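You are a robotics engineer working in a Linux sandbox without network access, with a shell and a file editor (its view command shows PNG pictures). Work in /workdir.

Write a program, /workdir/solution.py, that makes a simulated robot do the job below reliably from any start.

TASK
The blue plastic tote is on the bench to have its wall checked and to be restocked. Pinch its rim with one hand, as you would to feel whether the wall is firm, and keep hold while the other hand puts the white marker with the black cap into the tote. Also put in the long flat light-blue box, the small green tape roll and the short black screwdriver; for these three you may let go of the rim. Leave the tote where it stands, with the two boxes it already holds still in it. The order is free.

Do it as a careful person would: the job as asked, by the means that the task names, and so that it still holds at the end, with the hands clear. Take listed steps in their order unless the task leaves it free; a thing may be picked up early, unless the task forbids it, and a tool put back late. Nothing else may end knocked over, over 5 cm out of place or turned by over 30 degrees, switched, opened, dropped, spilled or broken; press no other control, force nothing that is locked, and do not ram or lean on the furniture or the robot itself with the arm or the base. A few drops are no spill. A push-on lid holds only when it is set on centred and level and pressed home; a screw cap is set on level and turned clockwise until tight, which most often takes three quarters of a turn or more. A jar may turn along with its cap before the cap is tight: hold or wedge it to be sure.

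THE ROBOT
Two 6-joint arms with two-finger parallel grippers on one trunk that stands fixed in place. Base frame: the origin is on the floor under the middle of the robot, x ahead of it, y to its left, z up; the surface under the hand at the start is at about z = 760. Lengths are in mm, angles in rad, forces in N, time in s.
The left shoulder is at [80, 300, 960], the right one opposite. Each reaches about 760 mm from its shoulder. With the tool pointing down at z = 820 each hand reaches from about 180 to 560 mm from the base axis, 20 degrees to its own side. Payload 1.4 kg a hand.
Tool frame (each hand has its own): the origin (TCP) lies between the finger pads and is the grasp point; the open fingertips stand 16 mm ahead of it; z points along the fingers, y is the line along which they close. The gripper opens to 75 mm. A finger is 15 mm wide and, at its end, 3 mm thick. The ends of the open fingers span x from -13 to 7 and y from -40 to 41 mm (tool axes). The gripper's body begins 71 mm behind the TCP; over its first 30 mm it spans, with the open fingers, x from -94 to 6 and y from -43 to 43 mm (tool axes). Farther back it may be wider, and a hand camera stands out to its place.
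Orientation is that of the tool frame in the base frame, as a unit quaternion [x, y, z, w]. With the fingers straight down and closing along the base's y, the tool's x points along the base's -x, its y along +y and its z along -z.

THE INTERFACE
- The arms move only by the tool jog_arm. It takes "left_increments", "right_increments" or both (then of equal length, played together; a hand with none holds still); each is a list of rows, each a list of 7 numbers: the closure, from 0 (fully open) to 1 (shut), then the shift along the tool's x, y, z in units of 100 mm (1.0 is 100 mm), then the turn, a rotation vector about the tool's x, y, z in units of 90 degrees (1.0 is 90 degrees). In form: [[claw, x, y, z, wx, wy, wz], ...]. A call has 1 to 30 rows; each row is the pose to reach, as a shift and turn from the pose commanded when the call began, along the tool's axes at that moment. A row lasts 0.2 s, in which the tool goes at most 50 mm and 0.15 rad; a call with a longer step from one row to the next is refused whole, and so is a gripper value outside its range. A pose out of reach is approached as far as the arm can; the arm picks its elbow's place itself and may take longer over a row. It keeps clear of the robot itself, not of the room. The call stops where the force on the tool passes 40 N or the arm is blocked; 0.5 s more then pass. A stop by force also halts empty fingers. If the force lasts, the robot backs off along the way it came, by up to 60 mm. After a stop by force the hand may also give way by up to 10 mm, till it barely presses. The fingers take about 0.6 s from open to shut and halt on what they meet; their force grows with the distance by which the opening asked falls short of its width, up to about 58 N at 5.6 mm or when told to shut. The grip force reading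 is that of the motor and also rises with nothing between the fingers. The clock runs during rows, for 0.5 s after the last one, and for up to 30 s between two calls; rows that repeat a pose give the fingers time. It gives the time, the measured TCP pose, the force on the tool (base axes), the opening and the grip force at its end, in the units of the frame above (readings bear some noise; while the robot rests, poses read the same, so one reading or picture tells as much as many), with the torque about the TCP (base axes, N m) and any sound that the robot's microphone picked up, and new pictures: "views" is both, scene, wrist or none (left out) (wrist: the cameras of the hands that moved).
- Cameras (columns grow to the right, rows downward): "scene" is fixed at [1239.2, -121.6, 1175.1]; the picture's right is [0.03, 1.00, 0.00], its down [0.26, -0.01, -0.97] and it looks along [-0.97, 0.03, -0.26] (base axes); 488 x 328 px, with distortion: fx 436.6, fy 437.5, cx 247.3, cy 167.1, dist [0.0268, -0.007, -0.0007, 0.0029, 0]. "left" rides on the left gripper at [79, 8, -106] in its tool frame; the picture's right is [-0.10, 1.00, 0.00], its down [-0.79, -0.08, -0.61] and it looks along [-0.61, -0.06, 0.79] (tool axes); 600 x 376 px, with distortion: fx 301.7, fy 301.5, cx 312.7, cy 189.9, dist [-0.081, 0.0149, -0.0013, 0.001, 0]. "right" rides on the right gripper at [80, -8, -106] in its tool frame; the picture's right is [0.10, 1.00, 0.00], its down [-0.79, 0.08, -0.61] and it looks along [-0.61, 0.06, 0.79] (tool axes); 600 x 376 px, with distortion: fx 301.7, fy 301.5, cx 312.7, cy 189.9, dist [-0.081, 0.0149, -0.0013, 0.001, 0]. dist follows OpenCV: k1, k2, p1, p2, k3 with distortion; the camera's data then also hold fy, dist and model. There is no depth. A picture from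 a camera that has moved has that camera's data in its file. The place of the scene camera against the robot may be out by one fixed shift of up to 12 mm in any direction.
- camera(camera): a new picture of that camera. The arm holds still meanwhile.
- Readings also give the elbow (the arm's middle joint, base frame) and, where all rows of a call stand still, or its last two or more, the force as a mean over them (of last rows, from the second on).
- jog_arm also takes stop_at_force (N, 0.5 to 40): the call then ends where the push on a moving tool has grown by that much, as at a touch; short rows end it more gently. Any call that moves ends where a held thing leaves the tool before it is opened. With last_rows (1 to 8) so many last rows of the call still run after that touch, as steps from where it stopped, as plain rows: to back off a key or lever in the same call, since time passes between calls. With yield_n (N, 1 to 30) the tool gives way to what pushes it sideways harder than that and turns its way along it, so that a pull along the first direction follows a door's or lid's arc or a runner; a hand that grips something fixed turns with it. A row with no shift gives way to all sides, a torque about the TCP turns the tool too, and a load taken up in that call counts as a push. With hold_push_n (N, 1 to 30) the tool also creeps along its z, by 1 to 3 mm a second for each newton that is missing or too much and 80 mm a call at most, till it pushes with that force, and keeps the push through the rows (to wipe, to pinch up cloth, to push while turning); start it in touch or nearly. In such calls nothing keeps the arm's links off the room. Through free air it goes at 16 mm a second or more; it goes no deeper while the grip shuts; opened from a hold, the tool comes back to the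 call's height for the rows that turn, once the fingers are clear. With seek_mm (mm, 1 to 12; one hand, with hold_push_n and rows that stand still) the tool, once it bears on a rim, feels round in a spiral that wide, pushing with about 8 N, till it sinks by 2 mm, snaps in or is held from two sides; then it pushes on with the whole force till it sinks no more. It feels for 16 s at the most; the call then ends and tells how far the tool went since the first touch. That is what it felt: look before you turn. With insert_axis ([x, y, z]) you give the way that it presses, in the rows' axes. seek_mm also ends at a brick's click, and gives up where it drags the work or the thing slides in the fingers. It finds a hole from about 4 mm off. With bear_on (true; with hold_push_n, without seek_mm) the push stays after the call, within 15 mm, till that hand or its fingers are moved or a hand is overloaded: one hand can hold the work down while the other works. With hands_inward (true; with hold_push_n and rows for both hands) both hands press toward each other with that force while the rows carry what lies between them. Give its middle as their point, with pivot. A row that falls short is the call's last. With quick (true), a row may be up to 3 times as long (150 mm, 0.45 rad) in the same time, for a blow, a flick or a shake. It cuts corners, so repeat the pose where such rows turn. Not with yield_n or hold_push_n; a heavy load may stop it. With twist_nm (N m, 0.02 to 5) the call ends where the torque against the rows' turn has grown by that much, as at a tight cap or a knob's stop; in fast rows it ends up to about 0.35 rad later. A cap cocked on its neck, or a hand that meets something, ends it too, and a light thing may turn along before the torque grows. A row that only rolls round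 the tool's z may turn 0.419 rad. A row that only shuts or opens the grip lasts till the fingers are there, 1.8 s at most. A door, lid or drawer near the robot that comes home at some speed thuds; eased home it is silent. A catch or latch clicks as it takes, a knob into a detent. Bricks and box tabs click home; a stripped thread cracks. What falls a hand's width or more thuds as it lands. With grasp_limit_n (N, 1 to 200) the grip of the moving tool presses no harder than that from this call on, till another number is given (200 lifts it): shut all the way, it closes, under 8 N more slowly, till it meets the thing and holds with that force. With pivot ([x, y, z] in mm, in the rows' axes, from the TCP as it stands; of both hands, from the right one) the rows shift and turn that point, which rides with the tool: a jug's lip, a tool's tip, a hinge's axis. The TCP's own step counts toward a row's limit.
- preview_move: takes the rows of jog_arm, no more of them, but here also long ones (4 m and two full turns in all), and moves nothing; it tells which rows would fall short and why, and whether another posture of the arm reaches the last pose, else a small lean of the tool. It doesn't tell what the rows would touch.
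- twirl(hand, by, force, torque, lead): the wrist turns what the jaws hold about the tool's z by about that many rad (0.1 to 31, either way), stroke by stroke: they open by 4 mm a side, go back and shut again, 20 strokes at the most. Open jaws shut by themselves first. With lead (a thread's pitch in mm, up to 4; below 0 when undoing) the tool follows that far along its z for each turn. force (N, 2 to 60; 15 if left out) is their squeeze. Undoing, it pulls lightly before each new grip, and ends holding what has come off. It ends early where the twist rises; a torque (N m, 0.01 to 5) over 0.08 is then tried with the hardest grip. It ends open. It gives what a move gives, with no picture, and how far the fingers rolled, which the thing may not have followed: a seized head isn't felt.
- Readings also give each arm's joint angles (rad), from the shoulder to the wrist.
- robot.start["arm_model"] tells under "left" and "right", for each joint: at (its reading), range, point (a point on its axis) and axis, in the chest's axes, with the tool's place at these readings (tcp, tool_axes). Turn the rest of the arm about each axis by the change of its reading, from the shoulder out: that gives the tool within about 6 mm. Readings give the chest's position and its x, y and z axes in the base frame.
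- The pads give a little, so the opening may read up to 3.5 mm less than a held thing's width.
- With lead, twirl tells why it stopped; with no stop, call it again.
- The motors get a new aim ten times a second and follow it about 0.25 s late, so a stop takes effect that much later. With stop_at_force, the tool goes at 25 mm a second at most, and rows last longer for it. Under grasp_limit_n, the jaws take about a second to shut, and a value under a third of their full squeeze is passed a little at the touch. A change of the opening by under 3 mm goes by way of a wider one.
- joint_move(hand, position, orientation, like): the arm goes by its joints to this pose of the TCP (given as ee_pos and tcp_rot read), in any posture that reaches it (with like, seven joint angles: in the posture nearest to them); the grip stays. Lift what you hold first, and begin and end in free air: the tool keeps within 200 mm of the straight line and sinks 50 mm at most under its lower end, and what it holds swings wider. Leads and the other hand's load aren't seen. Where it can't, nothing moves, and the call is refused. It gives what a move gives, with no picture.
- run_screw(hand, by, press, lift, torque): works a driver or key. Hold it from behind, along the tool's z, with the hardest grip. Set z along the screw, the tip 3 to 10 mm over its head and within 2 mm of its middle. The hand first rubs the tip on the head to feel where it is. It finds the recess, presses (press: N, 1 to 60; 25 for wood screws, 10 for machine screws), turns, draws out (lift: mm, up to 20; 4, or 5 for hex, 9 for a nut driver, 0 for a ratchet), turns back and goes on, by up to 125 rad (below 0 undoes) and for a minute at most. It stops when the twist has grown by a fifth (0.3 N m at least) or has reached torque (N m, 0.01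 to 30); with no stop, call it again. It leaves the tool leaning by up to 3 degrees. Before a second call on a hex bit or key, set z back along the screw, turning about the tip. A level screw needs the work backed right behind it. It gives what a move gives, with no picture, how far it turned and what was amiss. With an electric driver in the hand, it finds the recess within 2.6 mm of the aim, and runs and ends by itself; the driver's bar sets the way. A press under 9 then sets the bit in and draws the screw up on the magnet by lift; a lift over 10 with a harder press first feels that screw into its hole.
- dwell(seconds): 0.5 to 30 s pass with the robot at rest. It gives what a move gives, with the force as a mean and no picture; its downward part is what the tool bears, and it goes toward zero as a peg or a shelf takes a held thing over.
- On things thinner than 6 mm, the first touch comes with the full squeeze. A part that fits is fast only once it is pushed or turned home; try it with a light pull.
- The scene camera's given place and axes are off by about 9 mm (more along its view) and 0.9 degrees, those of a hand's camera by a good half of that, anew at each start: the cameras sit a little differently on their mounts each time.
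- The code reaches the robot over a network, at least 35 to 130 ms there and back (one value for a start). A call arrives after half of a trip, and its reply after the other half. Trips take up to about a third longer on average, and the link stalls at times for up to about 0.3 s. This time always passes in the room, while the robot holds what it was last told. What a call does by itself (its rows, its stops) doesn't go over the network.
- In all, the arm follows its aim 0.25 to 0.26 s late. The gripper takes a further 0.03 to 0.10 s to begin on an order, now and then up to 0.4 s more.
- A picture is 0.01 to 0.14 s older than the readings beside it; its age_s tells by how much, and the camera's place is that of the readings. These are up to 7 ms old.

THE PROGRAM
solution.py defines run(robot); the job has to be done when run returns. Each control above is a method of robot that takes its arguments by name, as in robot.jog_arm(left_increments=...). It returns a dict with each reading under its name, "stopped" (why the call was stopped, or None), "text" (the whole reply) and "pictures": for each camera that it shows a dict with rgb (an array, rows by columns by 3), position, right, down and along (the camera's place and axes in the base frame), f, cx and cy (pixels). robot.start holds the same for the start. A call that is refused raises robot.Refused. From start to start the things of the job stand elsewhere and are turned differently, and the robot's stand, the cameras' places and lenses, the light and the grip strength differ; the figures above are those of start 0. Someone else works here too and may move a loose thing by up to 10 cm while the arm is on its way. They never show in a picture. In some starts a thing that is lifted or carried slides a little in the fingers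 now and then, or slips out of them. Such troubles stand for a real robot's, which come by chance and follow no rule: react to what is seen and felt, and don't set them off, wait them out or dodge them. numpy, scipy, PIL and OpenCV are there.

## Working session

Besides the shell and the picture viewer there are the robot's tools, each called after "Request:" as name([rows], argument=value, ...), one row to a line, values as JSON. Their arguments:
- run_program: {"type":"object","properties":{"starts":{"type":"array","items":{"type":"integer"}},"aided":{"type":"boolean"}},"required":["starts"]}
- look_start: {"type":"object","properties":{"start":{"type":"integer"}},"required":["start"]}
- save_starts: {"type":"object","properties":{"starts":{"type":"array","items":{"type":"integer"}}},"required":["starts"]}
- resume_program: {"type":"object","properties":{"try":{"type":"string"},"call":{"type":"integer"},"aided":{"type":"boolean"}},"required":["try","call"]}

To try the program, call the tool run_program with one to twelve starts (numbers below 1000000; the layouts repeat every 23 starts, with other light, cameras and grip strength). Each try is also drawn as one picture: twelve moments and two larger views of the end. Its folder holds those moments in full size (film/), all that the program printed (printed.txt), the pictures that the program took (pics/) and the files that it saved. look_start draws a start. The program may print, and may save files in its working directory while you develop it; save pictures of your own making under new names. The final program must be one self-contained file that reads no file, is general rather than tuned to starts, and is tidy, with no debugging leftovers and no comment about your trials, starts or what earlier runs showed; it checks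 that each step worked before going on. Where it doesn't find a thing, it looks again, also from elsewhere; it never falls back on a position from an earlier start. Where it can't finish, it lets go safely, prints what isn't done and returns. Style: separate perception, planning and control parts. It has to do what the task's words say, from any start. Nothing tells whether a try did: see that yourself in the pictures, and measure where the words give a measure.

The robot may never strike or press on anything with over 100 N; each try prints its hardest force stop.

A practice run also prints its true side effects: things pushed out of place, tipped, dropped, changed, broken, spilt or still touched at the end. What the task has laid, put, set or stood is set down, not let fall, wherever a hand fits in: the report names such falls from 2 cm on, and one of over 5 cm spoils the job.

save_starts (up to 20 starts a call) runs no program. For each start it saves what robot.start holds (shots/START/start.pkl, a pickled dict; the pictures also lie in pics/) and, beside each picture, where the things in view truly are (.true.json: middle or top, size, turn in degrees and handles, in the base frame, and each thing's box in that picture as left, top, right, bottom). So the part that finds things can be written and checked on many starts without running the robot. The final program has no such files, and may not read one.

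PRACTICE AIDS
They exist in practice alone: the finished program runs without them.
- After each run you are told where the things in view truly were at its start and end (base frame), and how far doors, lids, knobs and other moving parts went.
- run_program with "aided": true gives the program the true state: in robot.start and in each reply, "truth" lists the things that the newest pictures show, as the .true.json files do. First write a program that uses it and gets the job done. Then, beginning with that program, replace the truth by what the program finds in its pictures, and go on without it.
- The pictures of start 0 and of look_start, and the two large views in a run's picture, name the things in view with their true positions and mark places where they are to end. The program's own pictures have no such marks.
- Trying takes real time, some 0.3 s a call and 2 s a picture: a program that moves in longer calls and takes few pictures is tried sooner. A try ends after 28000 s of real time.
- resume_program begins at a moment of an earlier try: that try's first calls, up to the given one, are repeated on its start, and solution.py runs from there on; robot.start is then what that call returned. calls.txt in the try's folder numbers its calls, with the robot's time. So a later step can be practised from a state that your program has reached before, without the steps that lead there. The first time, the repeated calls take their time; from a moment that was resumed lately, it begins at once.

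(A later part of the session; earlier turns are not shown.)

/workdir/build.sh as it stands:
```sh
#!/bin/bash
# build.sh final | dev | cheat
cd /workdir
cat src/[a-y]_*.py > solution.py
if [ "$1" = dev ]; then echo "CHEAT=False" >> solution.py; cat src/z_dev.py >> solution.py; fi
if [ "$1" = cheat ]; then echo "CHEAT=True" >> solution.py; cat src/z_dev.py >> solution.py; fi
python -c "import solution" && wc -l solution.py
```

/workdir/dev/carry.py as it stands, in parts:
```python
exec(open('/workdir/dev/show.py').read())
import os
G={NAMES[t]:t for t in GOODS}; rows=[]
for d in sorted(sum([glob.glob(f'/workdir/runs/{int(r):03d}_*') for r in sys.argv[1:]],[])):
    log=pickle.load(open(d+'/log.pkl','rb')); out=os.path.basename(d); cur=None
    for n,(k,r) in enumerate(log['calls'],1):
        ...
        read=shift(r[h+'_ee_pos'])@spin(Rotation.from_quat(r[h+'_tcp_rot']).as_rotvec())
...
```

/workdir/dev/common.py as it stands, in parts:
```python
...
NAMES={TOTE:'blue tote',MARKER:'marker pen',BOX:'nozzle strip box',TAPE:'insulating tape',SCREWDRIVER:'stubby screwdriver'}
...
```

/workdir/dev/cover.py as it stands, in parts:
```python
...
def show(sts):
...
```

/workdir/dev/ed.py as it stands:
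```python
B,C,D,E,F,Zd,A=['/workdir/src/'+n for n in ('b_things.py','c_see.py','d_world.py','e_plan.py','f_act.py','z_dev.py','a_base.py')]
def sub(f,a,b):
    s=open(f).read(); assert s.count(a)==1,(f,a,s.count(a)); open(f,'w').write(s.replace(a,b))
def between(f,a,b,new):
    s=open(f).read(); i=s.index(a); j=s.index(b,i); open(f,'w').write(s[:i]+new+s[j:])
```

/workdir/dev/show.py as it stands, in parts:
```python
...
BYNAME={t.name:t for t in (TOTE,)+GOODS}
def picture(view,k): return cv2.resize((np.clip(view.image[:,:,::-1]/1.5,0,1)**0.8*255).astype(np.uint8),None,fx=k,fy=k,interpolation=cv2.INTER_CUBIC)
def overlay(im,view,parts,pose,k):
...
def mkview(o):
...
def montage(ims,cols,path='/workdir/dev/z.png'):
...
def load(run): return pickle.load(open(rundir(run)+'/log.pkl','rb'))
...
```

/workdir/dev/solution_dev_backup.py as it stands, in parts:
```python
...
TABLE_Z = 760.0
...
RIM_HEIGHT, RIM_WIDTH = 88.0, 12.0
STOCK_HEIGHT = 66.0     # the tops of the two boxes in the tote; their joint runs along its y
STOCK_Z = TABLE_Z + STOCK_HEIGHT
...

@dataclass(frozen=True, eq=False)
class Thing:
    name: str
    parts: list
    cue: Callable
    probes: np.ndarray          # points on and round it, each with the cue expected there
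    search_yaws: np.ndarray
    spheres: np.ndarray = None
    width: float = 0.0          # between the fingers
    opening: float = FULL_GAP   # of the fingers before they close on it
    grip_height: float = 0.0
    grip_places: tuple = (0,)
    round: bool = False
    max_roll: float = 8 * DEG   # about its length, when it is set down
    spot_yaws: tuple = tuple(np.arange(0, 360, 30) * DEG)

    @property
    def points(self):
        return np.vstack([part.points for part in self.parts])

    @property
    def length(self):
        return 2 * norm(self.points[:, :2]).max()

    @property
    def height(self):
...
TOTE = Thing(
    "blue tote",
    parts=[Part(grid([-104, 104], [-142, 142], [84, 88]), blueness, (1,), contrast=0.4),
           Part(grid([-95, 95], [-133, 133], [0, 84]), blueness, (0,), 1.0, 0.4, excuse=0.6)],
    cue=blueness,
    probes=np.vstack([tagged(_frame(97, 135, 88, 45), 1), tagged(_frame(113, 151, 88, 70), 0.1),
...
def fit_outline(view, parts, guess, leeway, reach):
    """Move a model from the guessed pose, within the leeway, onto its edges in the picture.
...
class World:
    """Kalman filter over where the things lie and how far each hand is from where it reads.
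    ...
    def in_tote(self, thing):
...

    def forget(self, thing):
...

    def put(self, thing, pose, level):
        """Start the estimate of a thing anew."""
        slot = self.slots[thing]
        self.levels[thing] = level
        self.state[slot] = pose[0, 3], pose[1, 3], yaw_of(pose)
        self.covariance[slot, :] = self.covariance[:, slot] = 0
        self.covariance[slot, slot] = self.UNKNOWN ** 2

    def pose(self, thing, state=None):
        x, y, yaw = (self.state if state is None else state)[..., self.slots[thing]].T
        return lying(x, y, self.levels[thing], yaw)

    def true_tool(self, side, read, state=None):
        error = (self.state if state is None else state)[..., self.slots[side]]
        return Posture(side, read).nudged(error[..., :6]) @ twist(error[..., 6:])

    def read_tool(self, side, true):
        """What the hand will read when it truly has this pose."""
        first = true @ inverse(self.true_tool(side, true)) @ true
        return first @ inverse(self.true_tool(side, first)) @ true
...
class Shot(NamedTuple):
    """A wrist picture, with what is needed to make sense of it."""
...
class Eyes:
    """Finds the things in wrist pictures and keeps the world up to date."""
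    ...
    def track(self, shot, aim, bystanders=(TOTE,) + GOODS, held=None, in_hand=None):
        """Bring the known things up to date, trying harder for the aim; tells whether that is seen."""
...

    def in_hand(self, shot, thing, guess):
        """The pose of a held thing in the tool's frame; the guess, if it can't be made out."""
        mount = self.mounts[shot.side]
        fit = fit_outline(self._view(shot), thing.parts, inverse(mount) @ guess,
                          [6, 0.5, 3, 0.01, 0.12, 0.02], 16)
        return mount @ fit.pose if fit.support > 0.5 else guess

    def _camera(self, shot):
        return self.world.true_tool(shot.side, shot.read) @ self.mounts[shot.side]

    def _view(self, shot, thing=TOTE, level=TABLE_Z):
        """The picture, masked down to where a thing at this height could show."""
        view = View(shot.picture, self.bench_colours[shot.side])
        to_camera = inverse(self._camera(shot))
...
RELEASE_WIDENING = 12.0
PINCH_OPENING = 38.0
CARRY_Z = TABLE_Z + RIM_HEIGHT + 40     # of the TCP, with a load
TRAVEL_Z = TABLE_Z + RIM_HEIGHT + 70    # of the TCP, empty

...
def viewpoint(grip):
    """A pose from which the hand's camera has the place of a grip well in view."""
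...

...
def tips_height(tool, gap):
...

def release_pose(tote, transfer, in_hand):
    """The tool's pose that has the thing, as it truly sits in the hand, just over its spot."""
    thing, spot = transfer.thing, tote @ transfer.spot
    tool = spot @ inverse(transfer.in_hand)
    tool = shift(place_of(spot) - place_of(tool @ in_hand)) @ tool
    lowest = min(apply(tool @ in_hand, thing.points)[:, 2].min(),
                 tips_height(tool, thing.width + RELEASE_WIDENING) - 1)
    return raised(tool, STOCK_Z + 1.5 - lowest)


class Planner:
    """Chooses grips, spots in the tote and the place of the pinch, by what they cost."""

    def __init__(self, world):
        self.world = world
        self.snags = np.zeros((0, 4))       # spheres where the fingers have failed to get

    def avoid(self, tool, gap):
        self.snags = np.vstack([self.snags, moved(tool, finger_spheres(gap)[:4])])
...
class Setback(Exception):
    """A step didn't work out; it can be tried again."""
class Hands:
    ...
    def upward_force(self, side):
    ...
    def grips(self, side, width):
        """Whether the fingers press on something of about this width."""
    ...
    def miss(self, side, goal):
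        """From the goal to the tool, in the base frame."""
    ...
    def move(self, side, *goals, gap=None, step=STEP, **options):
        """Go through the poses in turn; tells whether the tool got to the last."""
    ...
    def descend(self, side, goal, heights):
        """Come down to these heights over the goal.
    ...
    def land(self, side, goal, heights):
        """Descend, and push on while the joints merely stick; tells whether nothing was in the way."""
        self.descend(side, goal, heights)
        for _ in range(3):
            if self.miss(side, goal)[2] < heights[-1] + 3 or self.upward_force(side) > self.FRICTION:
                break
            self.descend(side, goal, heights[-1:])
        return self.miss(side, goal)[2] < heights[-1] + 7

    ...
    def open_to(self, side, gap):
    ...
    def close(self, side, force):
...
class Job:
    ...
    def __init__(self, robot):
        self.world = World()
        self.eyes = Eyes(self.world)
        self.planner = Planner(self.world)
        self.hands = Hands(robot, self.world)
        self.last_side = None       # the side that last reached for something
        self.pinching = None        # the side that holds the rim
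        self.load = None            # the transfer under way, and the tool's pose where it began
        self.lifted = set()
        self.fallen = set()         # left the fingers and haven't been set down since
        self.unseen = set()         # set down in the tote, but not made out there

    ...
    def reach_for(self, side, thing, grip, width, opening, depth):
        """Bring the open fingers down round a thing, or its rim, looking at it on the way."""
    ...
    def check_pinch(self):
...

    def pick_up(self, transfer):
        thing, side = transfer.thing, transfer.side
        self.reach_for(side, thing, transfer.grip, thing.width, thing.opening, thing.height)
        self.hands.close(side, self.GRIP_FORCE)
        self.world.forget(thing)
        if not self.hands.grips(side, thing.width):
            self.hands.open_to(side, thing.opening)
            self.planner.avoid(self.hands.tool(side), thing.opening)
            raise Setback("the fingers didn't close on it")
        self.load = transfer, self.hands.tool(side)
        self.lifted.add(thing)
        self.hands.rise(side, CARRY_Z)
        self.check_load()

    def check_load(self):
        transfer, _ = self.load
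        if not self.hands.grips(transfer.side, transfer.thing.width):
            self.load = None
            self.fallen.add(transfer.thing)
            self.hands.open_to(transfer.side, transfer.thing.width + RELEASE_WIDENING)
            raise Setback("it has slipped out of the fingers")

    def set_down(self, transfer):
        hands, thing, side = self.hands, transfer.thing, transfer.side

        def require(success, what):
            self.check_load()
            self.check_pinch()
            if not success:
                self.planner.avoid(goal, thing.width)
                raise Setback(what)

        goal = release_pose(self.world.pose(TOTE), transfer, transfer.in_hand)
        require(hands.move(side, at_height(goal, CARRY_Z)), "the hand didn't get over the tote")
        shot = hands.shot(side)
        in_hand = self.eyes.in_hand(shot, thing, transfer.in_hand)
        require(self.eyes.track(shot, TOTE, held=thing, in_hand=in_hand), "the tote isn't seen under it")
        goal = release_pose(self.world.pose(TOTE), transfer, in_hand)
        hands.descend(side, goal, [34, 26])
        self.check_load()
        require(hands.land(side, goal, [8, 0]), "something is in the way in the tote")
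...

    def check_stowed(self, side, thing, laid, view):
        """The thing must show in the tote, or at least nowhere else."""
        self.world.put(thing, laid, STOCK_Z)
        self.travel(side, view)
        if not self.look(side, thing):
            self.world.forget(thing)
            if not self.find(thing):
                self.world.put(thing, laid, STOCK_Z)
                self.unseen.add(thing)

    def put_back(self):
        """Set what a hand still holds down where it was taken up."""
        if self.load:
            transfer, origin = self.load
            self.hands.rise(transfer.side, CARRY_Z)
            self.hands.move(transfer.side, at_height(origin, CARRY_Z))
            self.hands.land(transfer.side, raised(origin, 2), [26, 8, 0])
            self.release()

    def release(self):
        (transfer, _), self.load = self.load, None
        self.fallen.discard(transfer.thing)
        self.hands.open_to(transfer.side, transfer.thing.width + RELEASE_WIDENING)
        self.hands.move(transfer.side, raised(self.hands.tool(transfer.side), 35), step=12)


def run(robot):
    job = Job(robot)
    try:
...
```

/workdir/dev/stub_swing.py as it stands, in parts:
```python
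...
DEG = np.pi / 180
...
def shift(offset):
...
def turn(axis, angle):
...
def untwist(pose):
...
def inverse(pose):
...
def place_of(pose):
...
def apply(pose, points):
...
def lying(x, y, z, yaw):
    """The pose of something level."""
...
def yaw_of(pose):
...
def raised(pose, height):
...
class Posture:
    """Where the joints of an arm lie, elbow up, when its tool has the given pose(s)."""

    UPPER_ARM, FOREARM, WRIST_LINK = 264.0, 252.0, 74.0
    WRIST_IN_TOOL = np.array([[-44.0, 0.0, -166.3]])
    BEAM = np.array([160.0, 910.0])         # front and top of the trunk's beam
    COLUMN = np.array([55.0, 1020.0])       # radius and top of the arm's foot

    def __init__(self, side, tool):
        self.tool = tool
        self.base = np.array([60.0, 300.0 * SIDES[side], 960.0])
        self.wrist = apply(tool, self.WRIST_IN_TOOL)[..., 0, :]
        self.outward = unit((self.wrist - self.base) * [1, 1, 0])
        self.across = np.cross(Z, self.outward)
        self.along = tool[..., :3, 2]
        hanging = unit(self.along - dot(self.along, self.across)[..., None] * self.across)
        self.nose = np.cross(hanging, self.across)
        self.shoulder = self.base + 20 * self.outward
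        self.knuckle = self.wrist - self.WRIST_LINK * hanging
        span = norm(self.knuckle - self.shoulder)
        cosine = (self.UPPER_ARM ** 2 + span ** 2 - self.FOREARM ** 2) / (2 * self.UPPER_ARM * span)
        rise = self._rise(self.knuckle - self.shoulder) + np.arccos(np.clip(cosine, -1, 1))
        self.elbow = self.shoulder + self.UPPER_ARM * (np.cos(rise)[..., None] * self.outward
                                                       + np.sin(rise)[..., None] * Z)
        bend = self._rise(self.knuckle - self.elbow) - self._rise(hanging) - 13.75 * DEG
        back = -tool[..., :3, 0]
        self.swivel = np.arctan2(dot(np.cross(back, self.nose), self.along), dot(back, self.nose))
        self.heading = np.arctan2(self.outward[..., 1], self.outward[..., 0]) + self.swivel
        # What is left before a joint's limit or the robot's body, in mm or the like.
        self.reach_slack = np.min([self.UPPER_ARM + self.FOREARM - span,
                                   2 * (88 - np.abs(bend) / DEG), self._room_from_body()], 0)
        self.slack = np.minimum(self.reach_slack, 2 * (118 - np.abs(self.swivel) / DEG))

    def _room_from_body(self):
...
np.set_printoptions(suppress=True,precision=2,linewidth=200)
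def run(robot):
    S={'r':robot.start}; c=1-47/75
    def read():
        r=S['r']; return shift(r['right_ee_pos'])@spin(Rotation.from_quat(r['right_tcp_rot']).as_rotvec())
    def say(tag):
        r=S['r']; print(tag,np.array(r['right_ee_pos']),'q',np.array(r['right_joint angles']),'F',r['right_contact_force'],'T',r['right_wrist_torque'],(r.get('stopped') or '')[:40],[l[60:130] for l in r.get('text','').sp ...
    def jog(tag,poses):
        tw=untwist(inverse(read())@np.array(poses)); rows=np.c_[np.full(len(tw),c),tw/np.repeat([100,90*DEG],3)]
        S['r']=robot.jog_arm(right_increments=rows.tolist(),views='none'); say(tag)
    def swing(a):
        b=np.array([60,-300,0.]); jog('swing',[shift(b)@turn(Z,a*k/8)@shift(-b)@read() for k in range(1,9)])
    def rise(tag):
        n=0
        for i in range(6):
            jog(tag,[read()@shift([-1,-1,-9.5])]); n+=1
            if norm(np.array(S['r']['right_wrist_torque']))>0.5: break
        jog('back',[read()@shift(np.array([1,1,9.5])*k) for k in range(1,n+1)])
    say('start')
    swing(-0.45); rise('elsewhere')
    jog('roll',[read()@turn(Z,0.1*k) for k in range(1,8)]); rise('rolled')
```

```bash
cd /workdir; cat dev/tplan.py; time python dev/tplan.py 2>&1 | cut -c1-230 | tail -30
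```

```text
exec(open('/workdir/dev/common.py').read())
for s in (map(int,sys.argv[1:]) if len(sys.argv)>1 else range(23)):
    w=World(); L=layout(s)
    for th,P in L.items(): w.put(th,P,760.)
    pl=Planner(w); t0=time.time()
    pin=pl.pinch('left',MARKER)
    if pin is None: print(s,'NO PINCH'); continue
    tool=w.pose(TOTE)@pin
    print(s,'pinch',pin[:2,3],describe('left',tool),f'{time.time()-t0:.1f}s')
    rem=list(GOODS)
    while rem:
        th=rem[0]; side=pl.sides_for(th)[0]; t0=time.time()
        other=Posture('left',tool).spheres(12) if th is MARKER else Posture(OTHER[side],upright([300,-330*SIDES[side],1000],0,.2)).spheres(75)
        tr=pl.transfers(rem,side,other)
        if tr is None: print('   ',th.name,'NONE'); rem.pop(0); continue
        pt=w.pose(TOTE)@tr.spot@inverse(tr.in_hand)
        print('   ',th.name[:6].ljust(6),f'c {tr.cost:4.1f}','pick',describe(side,w.pose(th)@tr.grip),'| spot',tr.spot[:2,3],f'{yaw_of(tr.spot)/DEG:4.0f}',describe(side,pt),f'other {clear_of(other,Posture(side,pt).spheres(30)):.0f} {time.time()-t0:.1f}s')
        w.put(th,w.pose(TOTE)@tr.spot,826.); rem.pop(0)
17 pinch [  28. -136.] l (466,199) swiv    6 tilt nan slack  46 6.4s
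    marker c  1.0 pick r (426,-155) swiv  -17 tilt 25 slack 110 | spot [-1.3 22. ]   90 r (472,31) swiv   44 tilt 26 slack  59 other 50 4.2s
    light- c  1.8 pick l (479,389) swiv   83 tilt 10 slack  70 | spot [48.  0.]   90 l (430,71) swiv  -63 tilt 10 slack  64 other 273 0.6s
    tape r c  0.7 pick l (558,487) swiv  -23 tilt 20 slack  37 | spot [-48. -66.]  180 l (526,121) swiv   14 tilt 20 slack  59 other 376 0.5s
    screwd c  2.5 pick r (613,-425) swiv  -18 tilt 30 slack  44 | spot [-50.2  44. ]   90 r (521,33) swiv   47 tilt 31 slack  33 other 237 0.1s
18 pinch [ 98.  -85.8] l (494,70) swiv   44 tilt 20 slack  54 12.5s
    marker c  1.6 pick r (353,-280) swiv   78 tilt 20 slack  79 | spot [ 2.5 22. ]  -90 r (414,-60) swiv  -16 tilt 25 slack 117 other 43 5.8s
    light- c  4.7 pick l (590,331) swiv  -88 tilt 13 slack  35 | spot [48.  0.]   90 l (422,-5) swiv   55 tilt 10 slack  43 other 217 0.9s
    tape r c  1.3 pick l (416,460) swiv  -21 tilt 25 slack 100 | spot [-48.  66.]  180 l (390,-107) swiv  -21 tilt 25 slack  53 other 117 0.5s
    screwd c  0.5 pick r (429,-309) swiv   68 tilt 10 slack 100 | spot [-48. -44.]  -90 r (468,-91) swiv  -10 tilt 10 slack  58 other 327 0.8s
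19 pinch [ 45.8 136. ] l (513,65) swiv   40 tilt 20 slack  38 12.7s
    marker c  1.2 pick r (461,-383) swiv    8 tilt 25 slack 144 | spot [  1.3 -22. ]   90 r (504,-108) swiv   82 tilt 26 slack  72 other 52 4.8s
    light- c  2.7 pick l (369,240) swiv   99 tilt 30 slack  37 | spot [-48.   0.]   90 l (450,-80) swiv  -32 tilt 30 slack  45 other 176 0.7s
    tape r c  1.7 pick l (477,375) swiv    1 tilt 35 slack 153 | spot [48. 66.]    0 l (521,-5) swiv   46 tilt 35 slack  38 other 215 0.4s
    screwd c  2.5 pick r (469,-465) swiv  -56 tilt  5 slack  58 | spot [ 50.2 -44. ]  -90 r (549,-81) swiv  -95 tilt  9 slack  28 other 299 0.4s
20 pinch [-98.   56.4] l (471,64) swiv   30 tilt 10 slack  42 6.2s
    marker c  2.2 pick r (486,-204) swiv  -23 tilt 20 slack 133 | spot [ -2.5 -22. ]   90 r (386,-39) swiv  -37 tilt 25 slack  78 other 36 3.9s
    light- c  3.1 pick l (489,264) swiv   76 tilt  5 slack  82 | spot [-48.   0.]   90 l (411,13) swiv   38 tilt  5 slack  47 other 235 0.7s
    tape r c  0.9 pick l (330,346) swiv  -10 tilt 10 slack  36 | spot [ 48. -66.]    0 l (351,-80) swiv  -35 tilt 10 slack  39 other 94 0.5s
    screwd c  0.5 pick r (513,-427) swiv  -88 tilt  0 slack  60 | spot [48. 44.]   90 r (431,-83) swiv  -27 tilt  0 slack  45 other 321 0.8s
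21 pinch [ 21.4 136. ] l (496,119) swiv    3 tilt 10 slack  42 5.4s
    marker c  0.9 pick r (407,-224) swiv  -42 tilt 25 slack 106 | spot [ -0. -22.]  -90 r (422,-32) swiv   34 tilt 25 slack 109 other 50 3.8s
    light- c  2.2 pick l (511,327) swiv  -82 tilt 10 slack  71 | spot [-48.   0.]   90 l (388,17) swiv  -66 tilt 10 slack  64 other 201 0.5s
    tape r c  0.7 pick l (379,483) swiv  -28 tilt 20 slack  69 | spot [48. 66.]    0 l (493,46) swiv   11 tilt 20 slack  57 other 289 0.4s
    screwd c  0.9 pick r (442,-373) swiv   44 tilt  5 slack  97 | spot [ 48. -44.]   90 r (453,-89) swiv   40 tilt  5 slack  53 other 293 0.3s
22 pinch [ -3. 136.] l (447,149) swiv    7 tilt  0 slack  47 6.2s
    marker c  2.0 pick r (391,-180) swiv  -28 tilt 25 slack  75 | spot [  0. -22.]   90 r (410,-14) swiv   36 tilt 25 slack 106 other 52 5.0s
    light- c  2.3 pick l (529,401) swiv  -77 tilt 10 slack  51 | spot [-48.   0.]  -90 l (372,32) swiv  -61 tilt 10 slack  72 other 213 0.9s
    tape r c  0.5 pick l (408,378) swiv  -13 tilt 10 slack 114 | spot [48. 66.]    0 l (475,70) swiv   14 tilt 10 slack  42 other 310 0.7s
    screwd c  0.9 pick r (468,-334) swiv  -95 tilt  5 slack  46 | spot [ 48. -44.]   90 r (446,-68) swiv   42 tilt  5 slack  51 other 267 0.5s
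real	5m41.607s
user	5m26.187s
sys	0m12.228s
```

```bash
cd /workdir; cp -r src src_v2; cat > /tmp/e1.py <<'EOF'
exec(open('/workdir/dev/ed.py').read())
sub(A,'''    UPPER_ARM, FOREARM, WRIST_LINK = 264.0, 252.0, 74.0
''','''    UPPER_ARM, FOREARM, WRIST_LINK = 264.0, 252.0, 74.0
    STRETCH = 502.0     # from shoulder to wrist; a straighter arm follows its commands badly
''')
sub(A,'''        self.reach_slack = np.min([self.UPPER_ARM + self.FOREARM - span,
                                   2 * (88 - np.abs(bend) / DEG), self._room_from_body()], 0)
''','''        self.reach_slack = np.min([self.STRETCH - span, 2 * (88 - np.abs(bend) / DEG),
                                   self._room_from_body()], 0)
''')
# things in the tote ride with it
between(D,'    def put(self, thing, pose, level):','    def true_tool(','''    def put(self, thing, pose, level):
        """Start the estimate of a thing anew. What lies in the tote is kept in the tote's frame."""
        slot = self.slots[thing]
        if level == STOCK_Z:
            pose = inverse(self.pose(TOTE)) @ pose
        if thing is TOTE and np.cos(yaw_of(pose) - self.state[slot[2]]) < 0:
            pose = pose @ turn(Z, 180 * DEG)
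        self.levels[thing] = level
        self.state[slot] = pose[0, 3], pose[1, 3], yaw_of(pose)
        self.covariance[slot, :] = self.covariance[:, slot] = 0
        self.covariance[slot, slot] = self.UNKNOWN ** 2

    def pose(self, thing, state=None):
        x, y, yaw = (self.state if state is None else state)[..., self.slots[thing]].T
        if self.in_tote(thing):
            return self.pose(TOTE, state) @ lying(x, y, STOCK_HEIGHT, yaw)
        return lying(x, y, TABLE_Z, yaw)

''')
between(D,'    def in_hand(self, shot, thing, guess):','    def _camera(','''    def in_hand(self, shot, thing, guess):
        """The pose in the tool's frame of a held thing, which may have slid down from the guess."""
        view, mount = self._view(shot), self.mounts[shot.side]
        down = inverse(shot.read)[:3, :3] @ -Z * [1, 0, 1]
        pose, support = guess, 0.45
        for slide in (0, 7, 14):
            fit = fit_outline(view, thing.parts, inverse(mount) @ shift(slide * down) @ guess,
                              [6, 0.5, 3, 0.01, 0.12, 0.02], 16)
            if fit.support > 1.1 * support:
                pose, support = mount @ fit.pose, fit.support
        return pose

''')
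EOF
python /tmp/e1.py; cat > dev/tinhand.py <<'EOF'
exec(open('/workdir/dev/show.py').read())
import os
for d in sorted(sum([glob.glob(f'/workdir/runs/{int(r):03d}_*') for r in sys.argv[1:]],[])):
    log=pickle.load(open(d+'/log.pkl','rb'))
    for i,o in enumerate(log['inhand']):
        shot=Shot(*o['shot']); th=BYNAME[o['thing']]; e=Eyes(World()); e.mounts[shot.side]=o['mount']; e.bench_colours[shot.side]=o['bench']
        v=e._view(shot); down=inverse(shot.read)[:3,:3]@-Z*[1,0,1]; out=[]
        for s in (0,7,14):
            f=fit_outline(v,th.parts,inverse(o['mount'])@shift(s*down)@o['guess'],[6,0.5,3,0.01,0.12,0.02],16)
            dd=untwist(inverse(o['guess'])@o['mount']@f.pose); out.append(f"s{f.support:.2f} w{f.weakest:.2f} x{dd[0]:4.0f} z{dd[2]:4.0f} p{dd[4]/DEG:3.0f}")
        r=untwist(inverse(o['guess'])@e.in_hand(shot,th,o['guess']))
        print(os.path.basename(d)[-3:],i,th.name[:4],' | '.join(out),'=> z',round(r[2]))
EOF
python dev/tinhand.py 9 10
```

```text
100 0 mark s0.49 w0.41 x   3 z   2 p  2 | s0.78 w0.67 x  -2 z  -3 p  1 | s0.06 w0.10 x   1 z -15 p -5 => z -3
100 1 ligh s0.98 w0.98 x   1 z  -5 p  2 | s0.99 w1.00 x  -2 z  -6 p  2 | s0.99 w1.00 x  -4 z  -8 p  2 => z -5
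100 2 tape s0.97 w0.92 x   0 z  -4 p  1 | s0.96 w0.88 x   1 z  -4 p  1 | s0.96 w0.91 x   2 z  -5 p  1 => z -4
100 3 scre s0.84 w0.67 x  -0 z   1 p  2 | s0.84 w0.70 x  -3 z  -3 p  6 | s0.34 w0.14 x   1 z -13 p -7 => z 1
101 0 mark s0.68 w0.32 x  -6 z   1 p  2 | s0.68 w0.31 x  -4 z  -1 p  1 | s0.54 w0.12 x  -1 z  -4 p -0 => z 1
101 1 ligh s0.97 w0.97 x   1 z  -7 p  0 | s0.99 w1.00 x   3 z  -8 p  0 | s0.99 w1.00 x   5 z  -8 p  0 => z -7
101 2 tape s0.94 w0.81 x  -1 z   0 p  0 | s0.97 w0.88 x  -1 z  -1 p  0 | s0.96 w0.88 x   0 z  -2 p  0 => z 0
101 3 scre s0.87 w0.73 x   3 z  -0 p -0 | s0.88 w0.75 x  -1 z  -5 p  5 | s0.87 w0.81 x  -5 z  -9 p  8 => z 0
102 0 mark s0.91 w0.85 x  -3 z   1 p  2 | s0.89 w0.85 x  -1 z   0 p  1 | s0.81 w0.65 x   2 z  -2 p -0 => z 1
102 1 ligh s0.99 w1.00 x   1 z  -2 p  0 | s0.99 w1.00 x   3 z  -3 p  0 | s0.87 w0.18 x   5 z  -4 p  0 => z -2
102 2 tape s0.92 w0.82 x  -1 z   0 p -0 | s0.93 w0.82 x  -1 z   0 p -0 | s0.31 w0.10 x  -5 z  -7 p 18 => z 0
102 3 scre s0.80 w0.55 x   0 z   1 p  1 | s0.75 w0.67 x  -8 z  -4 p  5 | s0.24 w0.25 x   2 z -15 p -3 => z 1
104 0 mark s0.84 w0.76 x  -2 z   1 p  1 | s0.70 w0.44 x   1 z  -1 p -0 | s0.33 w0.14 x  -3 z -10 p  5 => z 1
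104 1 ligh s0.77 w0.60 x   3 z  -1 p -0 | s0.93 w0.74 x   3 z  -2 p -0 | s0.47 w0.03 x  -3 z  -2 p -0 => z -2
104 2 tape s0.91 w0.83 x  -0 z   0 p -1 | s0.88 w0.78 x   0 z   0 p -1 | s0.39 w0.10 x  -7 z  -6 p 17 => z 0
104 3 scre s0.79 w0.62 x   1 z  -1 p  1 | s0.73 w0.50 x  -6 z  -4 p  3 | s0.40 w0.14 x  -5 z -12 p  0 => z -1
106 0 mark s0.96 w0.93 x  -1 z   1 p -0 | s0.95 w0.86 x  -1 z  -1 p  0 | s0.86 w0.62 x   1 z -10 p-12 => z 1
106 1 ligh s0.96 w0.95 x   2 z  -2 p  0 | s0.96 w0.95 x   4 z  -3 p  0 | s0.96 w0.95 x   6 z  -3 p  0 => z -2
106 2 tape s0.97 w0.96 x  -1 z   1 p -0 | s0.98 w0.96 x   0 z   0 p -0 | s0.96 w0.96 x   1 z  -0 p -0 => z 1
106 3 scre s0.91 w0.72 x  -1 z  -1 p  1 | s0.89 w0.67 x  -4 z  -5 p  4 | s0.51 w0.38 x   2 z -15 p-15 => z -1
107 0 mark s0.89 w0.79 x   1 z   1 p -2 | s0.87 w0.21 x  -2 z  -5 p  1 | s0.51 w0.23 x  -4 z -12 p  8 => z 1
107 1 ligh s0.89 w0.84 x   1 z  -1 p  0 | s0.89 w0.83 x  -1 z  -2 p  0 | s0.89 w0.84 x  -3 z  -3 p  0 => z -1
107 2 tape s0.97 w0.90 x   1 z   1 p -0 | s0.97 w0.90 x   2 z   0 p -0 | s0.97 w0.91 x   2 z  -0 p -0 => z 1
107 3 scre s0.86 w0.56 x   4 z   3 p -3 | s0.83 w0.53 x   2 z  -1 p  1 | s0.78 w0.61 x  -4 z  -8 p  9 => z 3
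103 0 mark s0.88 w0.75 x   0 z  -0 p -1 | s0.77 w0.54 x  -1 z  -3 p  1 | s0.69 w0.25 x  -5 z -10 p  5 => z 0
103 1 ligh s0.64 w0.36 x   1 z  -1 p -0 | s0.71 w0.44 x   2 z  -2 p -0 | s0.47 w0.39 x  -3 z  -7 p -4 => z -2
103 2 tape s0.98 w0.96 x  -0 z   1 p -0 | s0.98 w0.96 x   0 z   0 p -0 | s0.98 w0.98 x   1 z  -1 p -0 => z 1
103 3 scre s0.79 w0.71 x  -1 z   0 p -2 | s0.77 w0.62 x   3 z  -3 p -4 | s0.64 w0.46 x   3 z -11 p  5 => z 0
105 0 mark s0.82 w0.77 x  -4 z   1 p  1 | s0.81 w0.73 x  -3 z   0 p  1 | s0.52 w0.38 x  -9 z  -8 p  5 => z 1
105 1 ligh s0.83 w0.66 x   0 z  -1 p -0 | s0.80 w0.61 x   2 z  -2 p  0 | s0.81 w0.62 x   4 z  -3 p  0 => z -1
105 2 tape s0.95 w0.86 x  -0 z   1 p  0 | s0.96 w0.90 x   0 z   1 p  0 | s0.02 w0.05 x  -3 z -17 p  7 => z 1
105 3 scre s0.59 w0.31 x   1 z   1 p -3 | s0.69 w0.50 x   0 z  -8 p  9 | s0.64 w0.27 x   5 z -12 p  5 => z -8
108 0 mark s0.87 w0.72 x   0 z   1 p -0 | s0.81 w0.69 x  -2 z  -4 p  2 | s0.71 w0.63 x  -1 z -11 p -6 => z 1
108 1 tape s0.94 w0.80 x  -0 z  -4 p -1 | s0.93 w0.78 x   0 z  -5 p -0 | s0.92 w0.77 x   1 z  -5 p -0 => z -4
108 2 scre s0.88 w0.56 x  -1 z  -1 p -0 | s0.85 w0.61 x  -4 z  -5 p  3 | s0.46 w0.15 x  -2 z -14 p -7 => z -1
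109 0 mark s0.90 w0.86 x   2 z   0 p -0 | s0.90 w0.50 x   1 z  -5 p -4 | s0.54 w0.13 x   3 z -11 p -6 => z 0
109 1 ligh s0.98 w0.97 x  -1 z  -2 p -2 | s0.99 w1.00 x   1 z  -3 p -2 | s0.93 w0.83 x   5 z  -5 p -2 => z -2
109 2 tape s0.97 w0.91 x  -1 z   0 p  0 | s0.94 w0.83 x  -0 z  -0 p  0 | s0.51 w0.06 x   4 z  -7 p  7 => z 0
109 3 scre s0.70 w0.43 x   9 z   6 p -4 | s0.35 w0.12 x  -3 z  -4 p  7 | s0.30 w0.31 x  -2 z -13 p  6 => z 6
110 0 mark s0.93 w0.82 x  -3 z   1 p  2 | s0.89 w0.76 x  -2 z   0 p  1 | s0.77 w0.68 x  -3 z  -9 p  9 => z 1
110 1 ligh s0.84 w0.47 x   4 z  -1 p  1 | s0.87 w0.53 x   6 z  -3 p  1 | s0.88 w0.53 x   6 z  -5 p  0 => z -1
110 2 tape s0.88 w0.78 x  -0 z  -0 p  0 | s0.88 w0.78 x   0 z  -0 p  0 | s0.39 w0.11 x  -6 z  -6 p 18 => z 0
110 3 scre s0.75 w0.54 x   0 z  -1 p -3 | s0.61 w0.44 x   5 z  -8 p -6 | s0.71 w0.60 x   3 z -14 p  6 => z -1
111 0 mark s0.83 w0.79 x  -4 z  -1 p  2 | s0.81 w0.77 x  -2 z  -2 p  2 | s0.51 w0.20 x -10 z -12 p  9 => z -1
111 1 ligh s0.96 w0.91 x   0 z  -2 p  0 | s0.97 w0.91 x  -0 z  -2 p  0 | s0.82 w0.15 x  -3 z  -3 p -0 => z -2
111 2 tape s0.29 w0.17 x   0 z  -4 p 17 | s0.93 w0.71 x   2 z -12 p  1 | s0.93 w0.71 x   3 z -13 p  1 => z -12
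111 3 tape s0.96 w0.89 x  -0 z  -0 p  0 | s0.96 w0.89 x   0 z  -1 p  0 | s0.33 w0.25 x   2 z -13 p 24 => z 0
111 4 scre s0.78 w0.58 x   3 z   0 p -5 | s0.80 w0.75 x  -2 z  -8 p 12 | s0.74 w0.42 x   2 z -11 p 10 => z 0
112 0 mark s0.85 w0.77 x  -1 z   2 p  1 | s0.81 w0.50 x   1 z  -0 p -0 | s0.47 w0.20 x  -5 z  -7 p  5 => z 2
112 1 ligh s0.92 w0.88 x   0 z  -2 p  0 | s0.95 w0.93 x   3 z  -3 p  0 | s0.94 w0.93 x   6 z  -5 p  1 => z -2
112 2 tape s0.98 w0.98 x   1 z   0 p -0 | s0.98 w0.98 x   1 z  -0 p -0 | s0.98 w0.98 x   2 z  -1 p -0 => z 0
112 3 scre s0.90 w0.81 x  -1 z   0 p  2 | s0.73 w0.73 x   2 z  -3 p  1 | s0.65 w0.29 x   6 z -11 p  3 => z 0
113 0 mark s0.90 w0.84 x   2 z  -1 p -0 | s0.93 w0.86 x  -2 z  -3 p  1 | s0.81 w0.25 x  -3 z -11 p -4 => z -1
113 1 ligh s0.97 w0.97 x  -0 z  -2 p  1 | s0.98 w0.98 x  -2 z  -3 p  1 | s0.82 w0.17 x   2 z  -6 p -0 => z -2
113 2 tape s0.97 w0.91 x   0 z   0 p -0 | s0.97 w0.95 x   1 z  -0 p -0 | s0.98 w0.95 x   2 z  -1 p  0 => z 0
113 3 scre s0.54 w0.25 x   2 z   0 p -2 | s0.53 w0.33 x   7 z  -5 p -5 | s0.76 w0.60 x   2 z -12 p 13 => z -12
114 0 mark s0.86 w0.77 x  -2 z   2 p  1 | s0.79 w0.75 x  -3 z  -4 p  6 | s0.32 w0.13 x  -5 z  -8 p  6 => z 2
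114 1 ligh s0.91 w0.71 x  -0 z  -2 p  0 | s0.92 w0.72 x   2 z  -3 p  0 | s0.90 w0.68 x   4 z  -4 p  0 => z -2
114 2 tape s0.95 w0.88 x  -2 z   0 p  0 | s0.98 w0.92 x  -1 z  -0 p  1 | s0.95 w0.83 x  -1 z  -1 p  1 => z 0
114 3 scre s0.85 w0.44 x   3 z   1 p -1 | s0.85 w0.50 x   0 z  -2 p  1 | s0.51 w0.33 x   0 z -10 p -6 => z 1
```

```bash
cd /workdir; python dev/carry.py 9 10 | cut -c1-250; cat > dev/tih2.py <<'EOF'
exec(open('/workdir/dev/show.py').read())
ims=[]
for a in sys.argv[1:]:
    run,i=a.split(':'); log=load(run); o=log['inhand'][int(i)]
    shot,v=mkview(o); th=BYNAME[o['thing']]; e=Eyes(World()); e.mounts[shot.side]=o['mount']; e.bench_colours[shot.side]=o['bench']
    tr=next((r_.get('truth') for _,r_ in log['calls'] if r_.get('pictures',{}).get(shot.side) is shot.picture),None)
    print(a,[{k:t[k] for k in ('centre','tilt','foot_top_z')} for t in tr or [] if t['name']==NAMES[th]],shot.read[:3,3])
    for P in (o['guess'],e.in_hand(shot,th,o['guess'])):
        im=picture(v,2.0); overlay(im,v,th.parts,inverse(o['mount'])@P,2.0); ims.append(im[80:500,330:930])
montage(ims,2)
EOF
python dev/tih2.py 10.105:3 10.113:3 10.109:3
```

```text
009_start100 | mark 12(-1) 16(-1) | nozz 5(-1) 20(-7) 18(-7) | insu 17(-2) 24(-7) | stub 9(1) 28(-1)
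009_start101 | mark 6(-2) 22(-3) | nozz 7(-1) 22(-9) | insu 18(-2) 27(-1) 27(-2) | stub 7(-1) 9(2) 5(-2)
009_start102 | mark 10(-1) -1(-4) | nozz 4(-1) 26(-4) | insu 4(-2) 25(-4) | stub 5(0) 30(-3)
009_start104 | mark 8(-2) 26(-2) | nozz -1(-1) 29(-2) | insu 3(-2) 31(-0) | stub 8(-1) 26(-0)
009_start106 | mark 9(-2) 23(-6) | nozz 9(-1) 25(-1) | insu 11(-1) 27(0) 25(-1) | stub 12(-0) 21(-2)
009_start107 | mark 8(-1) 25(-1) | nozz 4(-2) 23(-0) | insu 13(-2) 21(-5) | stub 6(-1) 28(-1)
010_start103 | mark 16(-1) 16(-13) | nozz 3(-1) 23(-4) | insu 12(-1) 29(-1) | stub 4(-3) 33(-1) 30(-2)
010_start105 | mark 8(-1) 21(-3) 27(-4) | nozz 6(-1) 21(-2) | insu 14(-2) 29(-2) | stub 19(-2) 27(-5)
010_start108 | mark 10(4) 19(1) | nozz 6(-1) -22(-56) | insu 3(-6) 14(-8) | stub 19(0) 24(-2)
010_start109 | mark 11(-1) 27(-0) | nozz 2(-1) 20(-0) 22(-2) | insu 4(-1) 29(-0) | stub 1(-1) 27(0)
010_start110 | mark 17(-2) 21(-5) | nozz 22(8) 9(-4) | insu 12(-1) 25(-4) | stub 17(-1) 25(-2)
010_start111 | mark 11(-1) 21(-4) | nozz 13(-1) 19(-7) 23(-7) | insu -1(-13) 12(-13) -23(-12) 6(-13) -3(-13) -66(-12) | insu 11(-1) 26(-1) | stub 10(-1) 32(-1) 28(-6) 9(-7)
010_start112 | mark 10(-1) 20(-2) | nozz 2(-1) 25(-2) | insu 20(-1) 21(-4) | stub 9(-1) 26(-0)
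010_start113 | mark 13(-1) 23(-2) | nozz 5(-1) 27(-1) | insu 13(0) 26(0) | stub 12(-2) 28(-1)
010_start114 | mark 10(-1) 22(-3) | nozz -10(-2) 26(-2) 25(1) | insu 16(-2) 30(1) | stub 11(-2) 26(-4)
10.105:3 [{'centre': [510.0, -124.0, 893.0], 'tilt': 2, 'foot_top_z': [875.0, 910.0]}] [ 513.8 -143.6  897.9]
10.113:3 [{'centre': [470.0, -60.0, 893.0], 'tilt': 1, 'foot_top_z': [876.0, 909.0]}] [456.7 -90.5 893.3]
10.109:3 [{'centre': [519.0, 5.0, 895.0], 'tilt': 9, 'foot_top_z': [875.0, 915.0]}] [519.7  47.8 913.9]
```

View /workdir/dev/z.png

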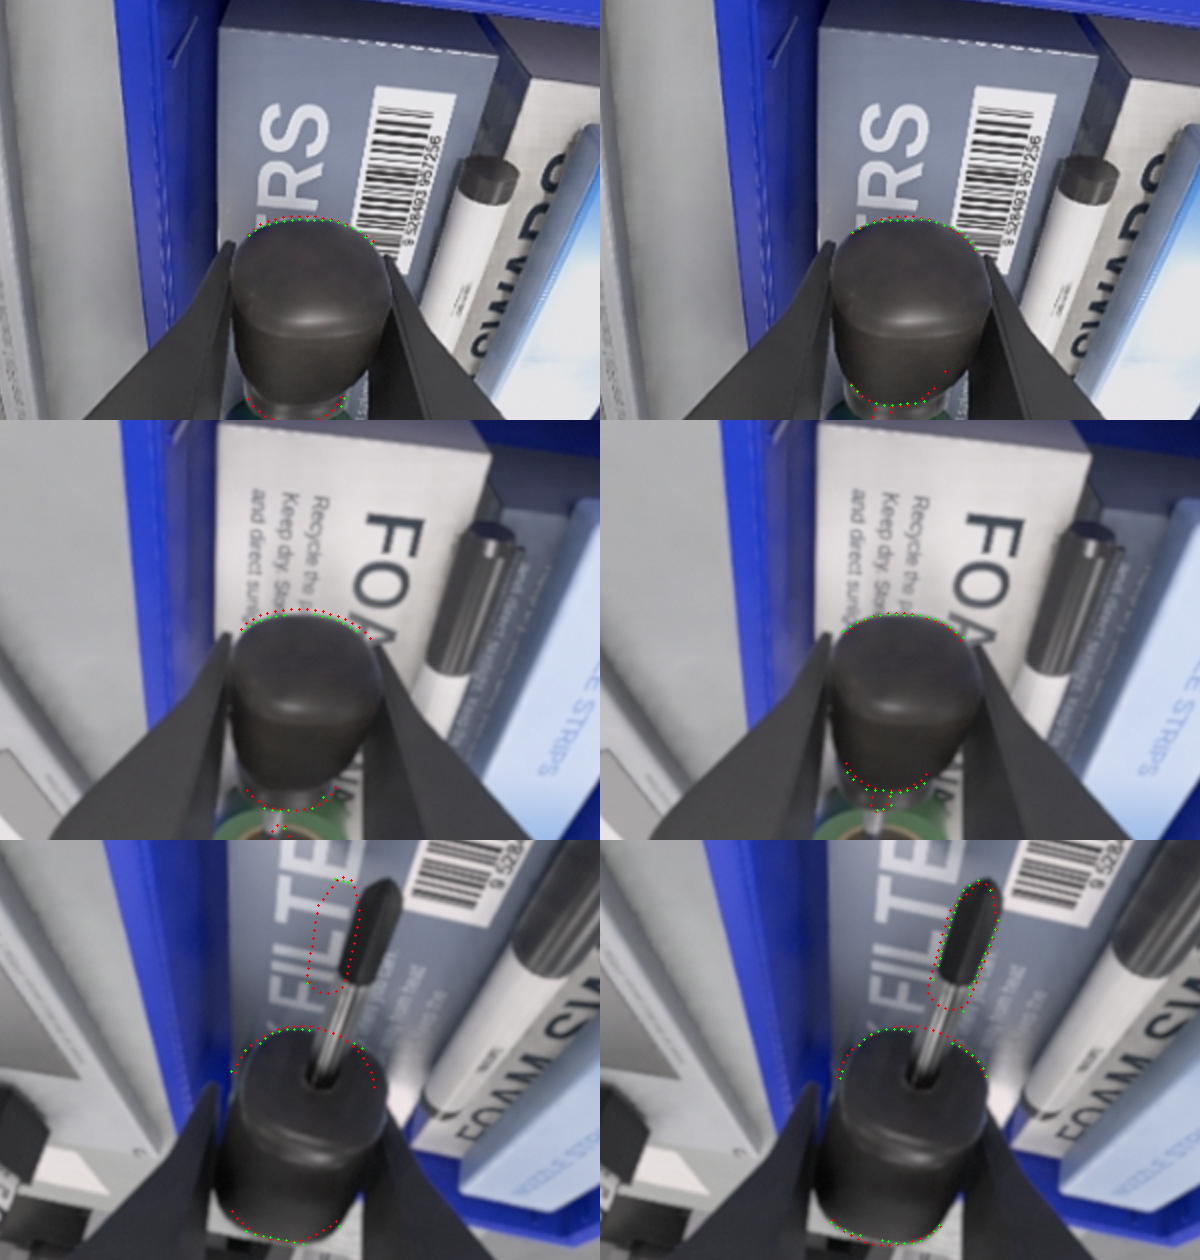

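```bash
cd /workdir; cat > /tmp/e2.py <<'EOF'
exec(open('/workdir/dev/ed.py').read())
sub(D,'''        pose, support = guess, 0.45
''','''        pose, needed = guess, 0.5
''')
sub(D,'''            if fit.support > 1.1 * support:
                pose, support = mount @ fit.pose, fit.support
''','''            if fit.support > needed:
                pose, needed = mount @ fit.pose, 1.5 * fit.support
            needed = max(needed, 0.75)
''')
between(E,'def release_pose(','class Planner:','''@dataclass
class Load:
    """A thing in the hand."""
    transfer: Transfer
    origin: np.ndarray      # its pose, and the surface's height, where it was taken up
    level: float
    in_hand: np.ndarray     # its pose in the tool's frame, as last seen

    def lowest(self, tool):
        thing = self.transfer.thing
        return min(apply(tool @ self.in_hand, thing.points)[:, 2].min(),
                   tips_height(tool, thing.width + RELEASE_WIDENING) - 1)

    def carried(self, tool):
        """The tool's pose, at the height at which the load clears the rim."""
        return raised(tool, TABLE_Z + RIM_HEIGHT + RIM_CLEARANCE - self.lowest(tool))

    def laid(self, pose, level):
        """The tool's pose that has the thing, as it sits in the hand, just over this place."""
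        tool = pose @ inverse(self.transfer.in_hand)
        tool = shift(place_of(pose) - place_of(tool @ self.in_hand)) @ tool
        return raised(tool, level + 1.5 - self.lowest(tool))


''')
sub(E,'''PINCH_OPENING = 38.0
''','''PINCH_OPENING = 38.0
RIM_CLEARANCE = 23.0        # under a load
''')
sub(F,'''            if self.miss(side, goal)[2] < heights[-1] + 3 or self.upward_force(side) > self.FRICTION:
                break
            self.descend(side, goal, heights[-1:])
''','''            height = self.miss(side, goal)[2]
            if height < heights[-1] + 3 or self.upward_force(side) > self.FRICTION:
                break
            self.move(side, raised(goal, max(height - 8, heights[-1])), stop_at_force=self.TOUCH_FORCE)
''')
sub(F,'''        self.load = None            # the transfer under way, and the tool's pose where it began
''','''        self.load = None
''')
between(F,'    def pick_up(self, transfer):','    def check_stowed(','''    def pick_up(self, transfer):
        hands, thing, side = self.hands, transfer.thing, transfer.side
        self.reach_for(side, thing, transfer.grip, thing.width, thing.opening, thing.height)
        hands.close(side, self.GRIP_FORCE)
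        level = self.world.levels[thing]
        self.world.forget(thing)
        if not hands.grips(side, thing.width):
            hands.open_to(side, thing.opening)
            self.planner.avoid(hands.tool(side), thing.opening)
            raise Setback("the fingers didn't close on it")
        self.load = Load(transfer, hands.tool(side) @ transfer.in_hand, level, transfer.in_hand)
        self.lifted.add(thing)
        self.lift()
        self.look_at_load()
        self.lift()

    def lift(self):
        """Raise the load clear of the rim, and by as much more as the arm yields when it goes up."""
        side = self.load.transfer.side
        self.hands.rise(side, self.load.carried(self.hands.tool(side))[2, 3] + 10)

    def check_load(self):
        transfer = self.load.transfer
        if not self.hands.grips(transfer.side, transfer.thing.width):
            self.load = None
            self.fallen.add(transfer.thing)
            self.hands.open_to(transfer.side, transfer.thing.width + RELEASE_WIDENING)
            raise Setback("it has slipped out of the fingers")

    def look_at_load(self):
        """See how the load sits in the hand, as it may slide; gives the picture."""
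        load = self.load
        shot = self.hands.shot(load.transfer.side)
        self.check_load()
        load.in_hand = self.eyes.in_hand(shot, load.transfer.thing, load.in_hand)
        return shot

    def set_down(self, transfer):
        hands, load, thing, side = self.hands, self.load, transfer.thing, transfer.side

        def goal():
            return load.laid(self.world.pose(TOTE) @ transfer.spot, STOCK_Z)

        def require(success, what):
            self.check_load()
            self.check_pinch()
            if not success:
                self.planner.avoid(goal(), thing.width)
                raise Setback(what)

        require(hands.move(side, load.carried(goal())), "the hand didn't get over the tote")
        shot = self.look_at_load()
        require(self.eyes.track(shot, TOTE, held=thing, in_hand=load.in_hand), "the tote isn't seen under it")
        hands.descend(side, goal(), [34, 26])
        self.check_load()
        if not hands.land(side, goal(), [8, 0]):
            self.look_at_load()
        require(hands.miss(side, goal())[2] < 7, "something is in the way in the tote")
        laid, view = hands.tool(side) @ load.in_hand, viewpoint(goal())
        self.release()
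        self.check_stowed(side, thing, laid, view)

''')
between(F,'    def put_back(self):','def run(robot):','''    def put_back(self):
        """Set what a hand still holds down where it was taken up."""
        if self.load:
            load, side = self.load, self.load.transfer.side
            goal = load.laid(load.origin, load.level)
            self.lift()
            self.hands.move(side, load.carried(goal))
            self.hands.land(side, goal, [26, 8, 0])
            self.release()

    def release(self):
        transfer, self.load = self.load.transfer, None
        self.fallen.discard(transfer.thing)
        self.hands.open_to(transfer.side, transfer.thing.width + RELEASE_WIDENING)
        self.hands.move(transfer.side, raised(self.hands.tool(transfer.side), 35), step=12)


''')
EOF
python /tmp/e2.py; ./build.sh dev; python dev/tinhand.py 9 10 | awk '{print $1,$3,$NF}' | tr '\n' ';'; python dev/tplan.py 13 18 19 2>&1 | cut -c1-200
```

```text
1638 solution.py
100 mark -3;100 ligh -5;100 tape -4;100 scre 1;101 mark 1;101 ligh -7;101 tape 0;101 scre 0;102 mark 1;102 ligh -2;102 tape 0;102 scre 1;104 mark 1;104 ligh -1;104 tape 0;104 scre -1;106 mark 1;106 ligh -2;106 tape 1;106 scre -1;107 mark 1;107 ligh -1;107 tape 1;107 scre 3;103 mark 0;103 ligh -1;103 tape 1;103 scre 0;105 mark 1;105 ligh -1;105 tape 1;105 scre 1;108 mark 1;108 tape -4;108 scre -1;109 mark 0;109 ligh -2;109 tape 0;109 scre 6;110 mark 1;110 ligh -1;110 tape 0;110 scre -1;111 mark -1;111 ligh -2;111 tape -12;111 tape 0;111 scre 0;112 mark 2;112 ligh -2;112 tape 0;112 scre 0;113 mark -1;113 ligh -2;113 tape 0;113 scre 0;114 mark 2;114 ligh -2;114 tape 0;114 scre 1;13 pinch [ 21.4 136. ] l (458,55) swiv   36 tilt 10 slack  34 11.1s
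    marker c  1.5 pick r (506,-372) swiv  -57 tilt 15 slack  76 | spot [  0. -22.]   90 r (454,-110) swiv   70 tilt 15 slack  67 other 32 4.0s
    light- c  3.1 pick l (552,308) swiv  -94 tilt 25 slack  39 | spot [-48.   0.]  -90 l (402,-78) swiv  -36 tilt 25 slack  44 other 153 0.6s
    tape r c  1.3 pick l (466,358) swiv   -2 tilt 30 slack 145 | spot [48. 66.]    0 l (483,-12) swiv   42 tilt 30 slack  40 other 202 0.4s
    screwd c  1.3 pick r (353,-367) swiv  -22 tilt 15 slack  72 | spot [ 48. -44.]   90 r (507,-152) swiv   77 tilt 15 slack  37 other 382 0.4s
18 pinch [-98.   85.8] l (494,70) swiv   44 tilt 20 slack  40 11.7s
    marker c  1.6 pick r (353,-280) swiv   78 tilt 20 slack  79 | spot [ -2.5 -22. ]   90 r (414,-60) swiv  -16 tilt 25 slack 117 other 43 5.2s
    light- c  6.0 pick l (590,333) swiv  -90 tilt 17 slack  21 | spot [-48.   0.]  -90 l (420,-5) swiv   56 tilt 15 slack  40 other 205 0.7s
    tape r c  1.3 pick l (416,460) swiv  -21 tilt 25 slack 100 | spot [ 48. -66.]    0 l (390,-107) swiv  -21 tilt 25 slack  39 other 117 0.4s
    screwd c  0.5 pick r (429,-309) swiv   68 tilt 10 slack 100 | spot [48. 44.]   90 r (468,-91) swiv  -10 tilt 10 slack  44 other 327 0.7s
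19 pinch [ 20.8 136. ] l (489,59) swiv   42 tilt 20 slack  41 10.1s
    marker c  1.7 pick r (460,-383) swiv    8 tilt 30 slack 138 | spot [  1.3 -22. ]   90 r (505,-109) swiv   84 tilt 31 slack  64 other 61 3.6s
    light- c  3.3 pick l (369,239) swiv  103 tilt 35 slack  30 | spot [-48.   0.]   90 l (450,-79) swiv  -31 tilt 35 slack  49 other 182 0.5s
    tape r c  3.1 pick l (478,375) swiv    1 tilt 30 slack 159 | spot [48. 66.]  -30 l (522,-0) swiv   15 tilt 30 slack  35 other 253 0.3s
    screwd c  2.6 pick r (469,-465) swiv  -59 tilt  5 slack  66 | spot [ 52.3 -44. ]  -90 r (548,-81) swiv  -99 tilt 17 slack  39 other 284 0.3s
```

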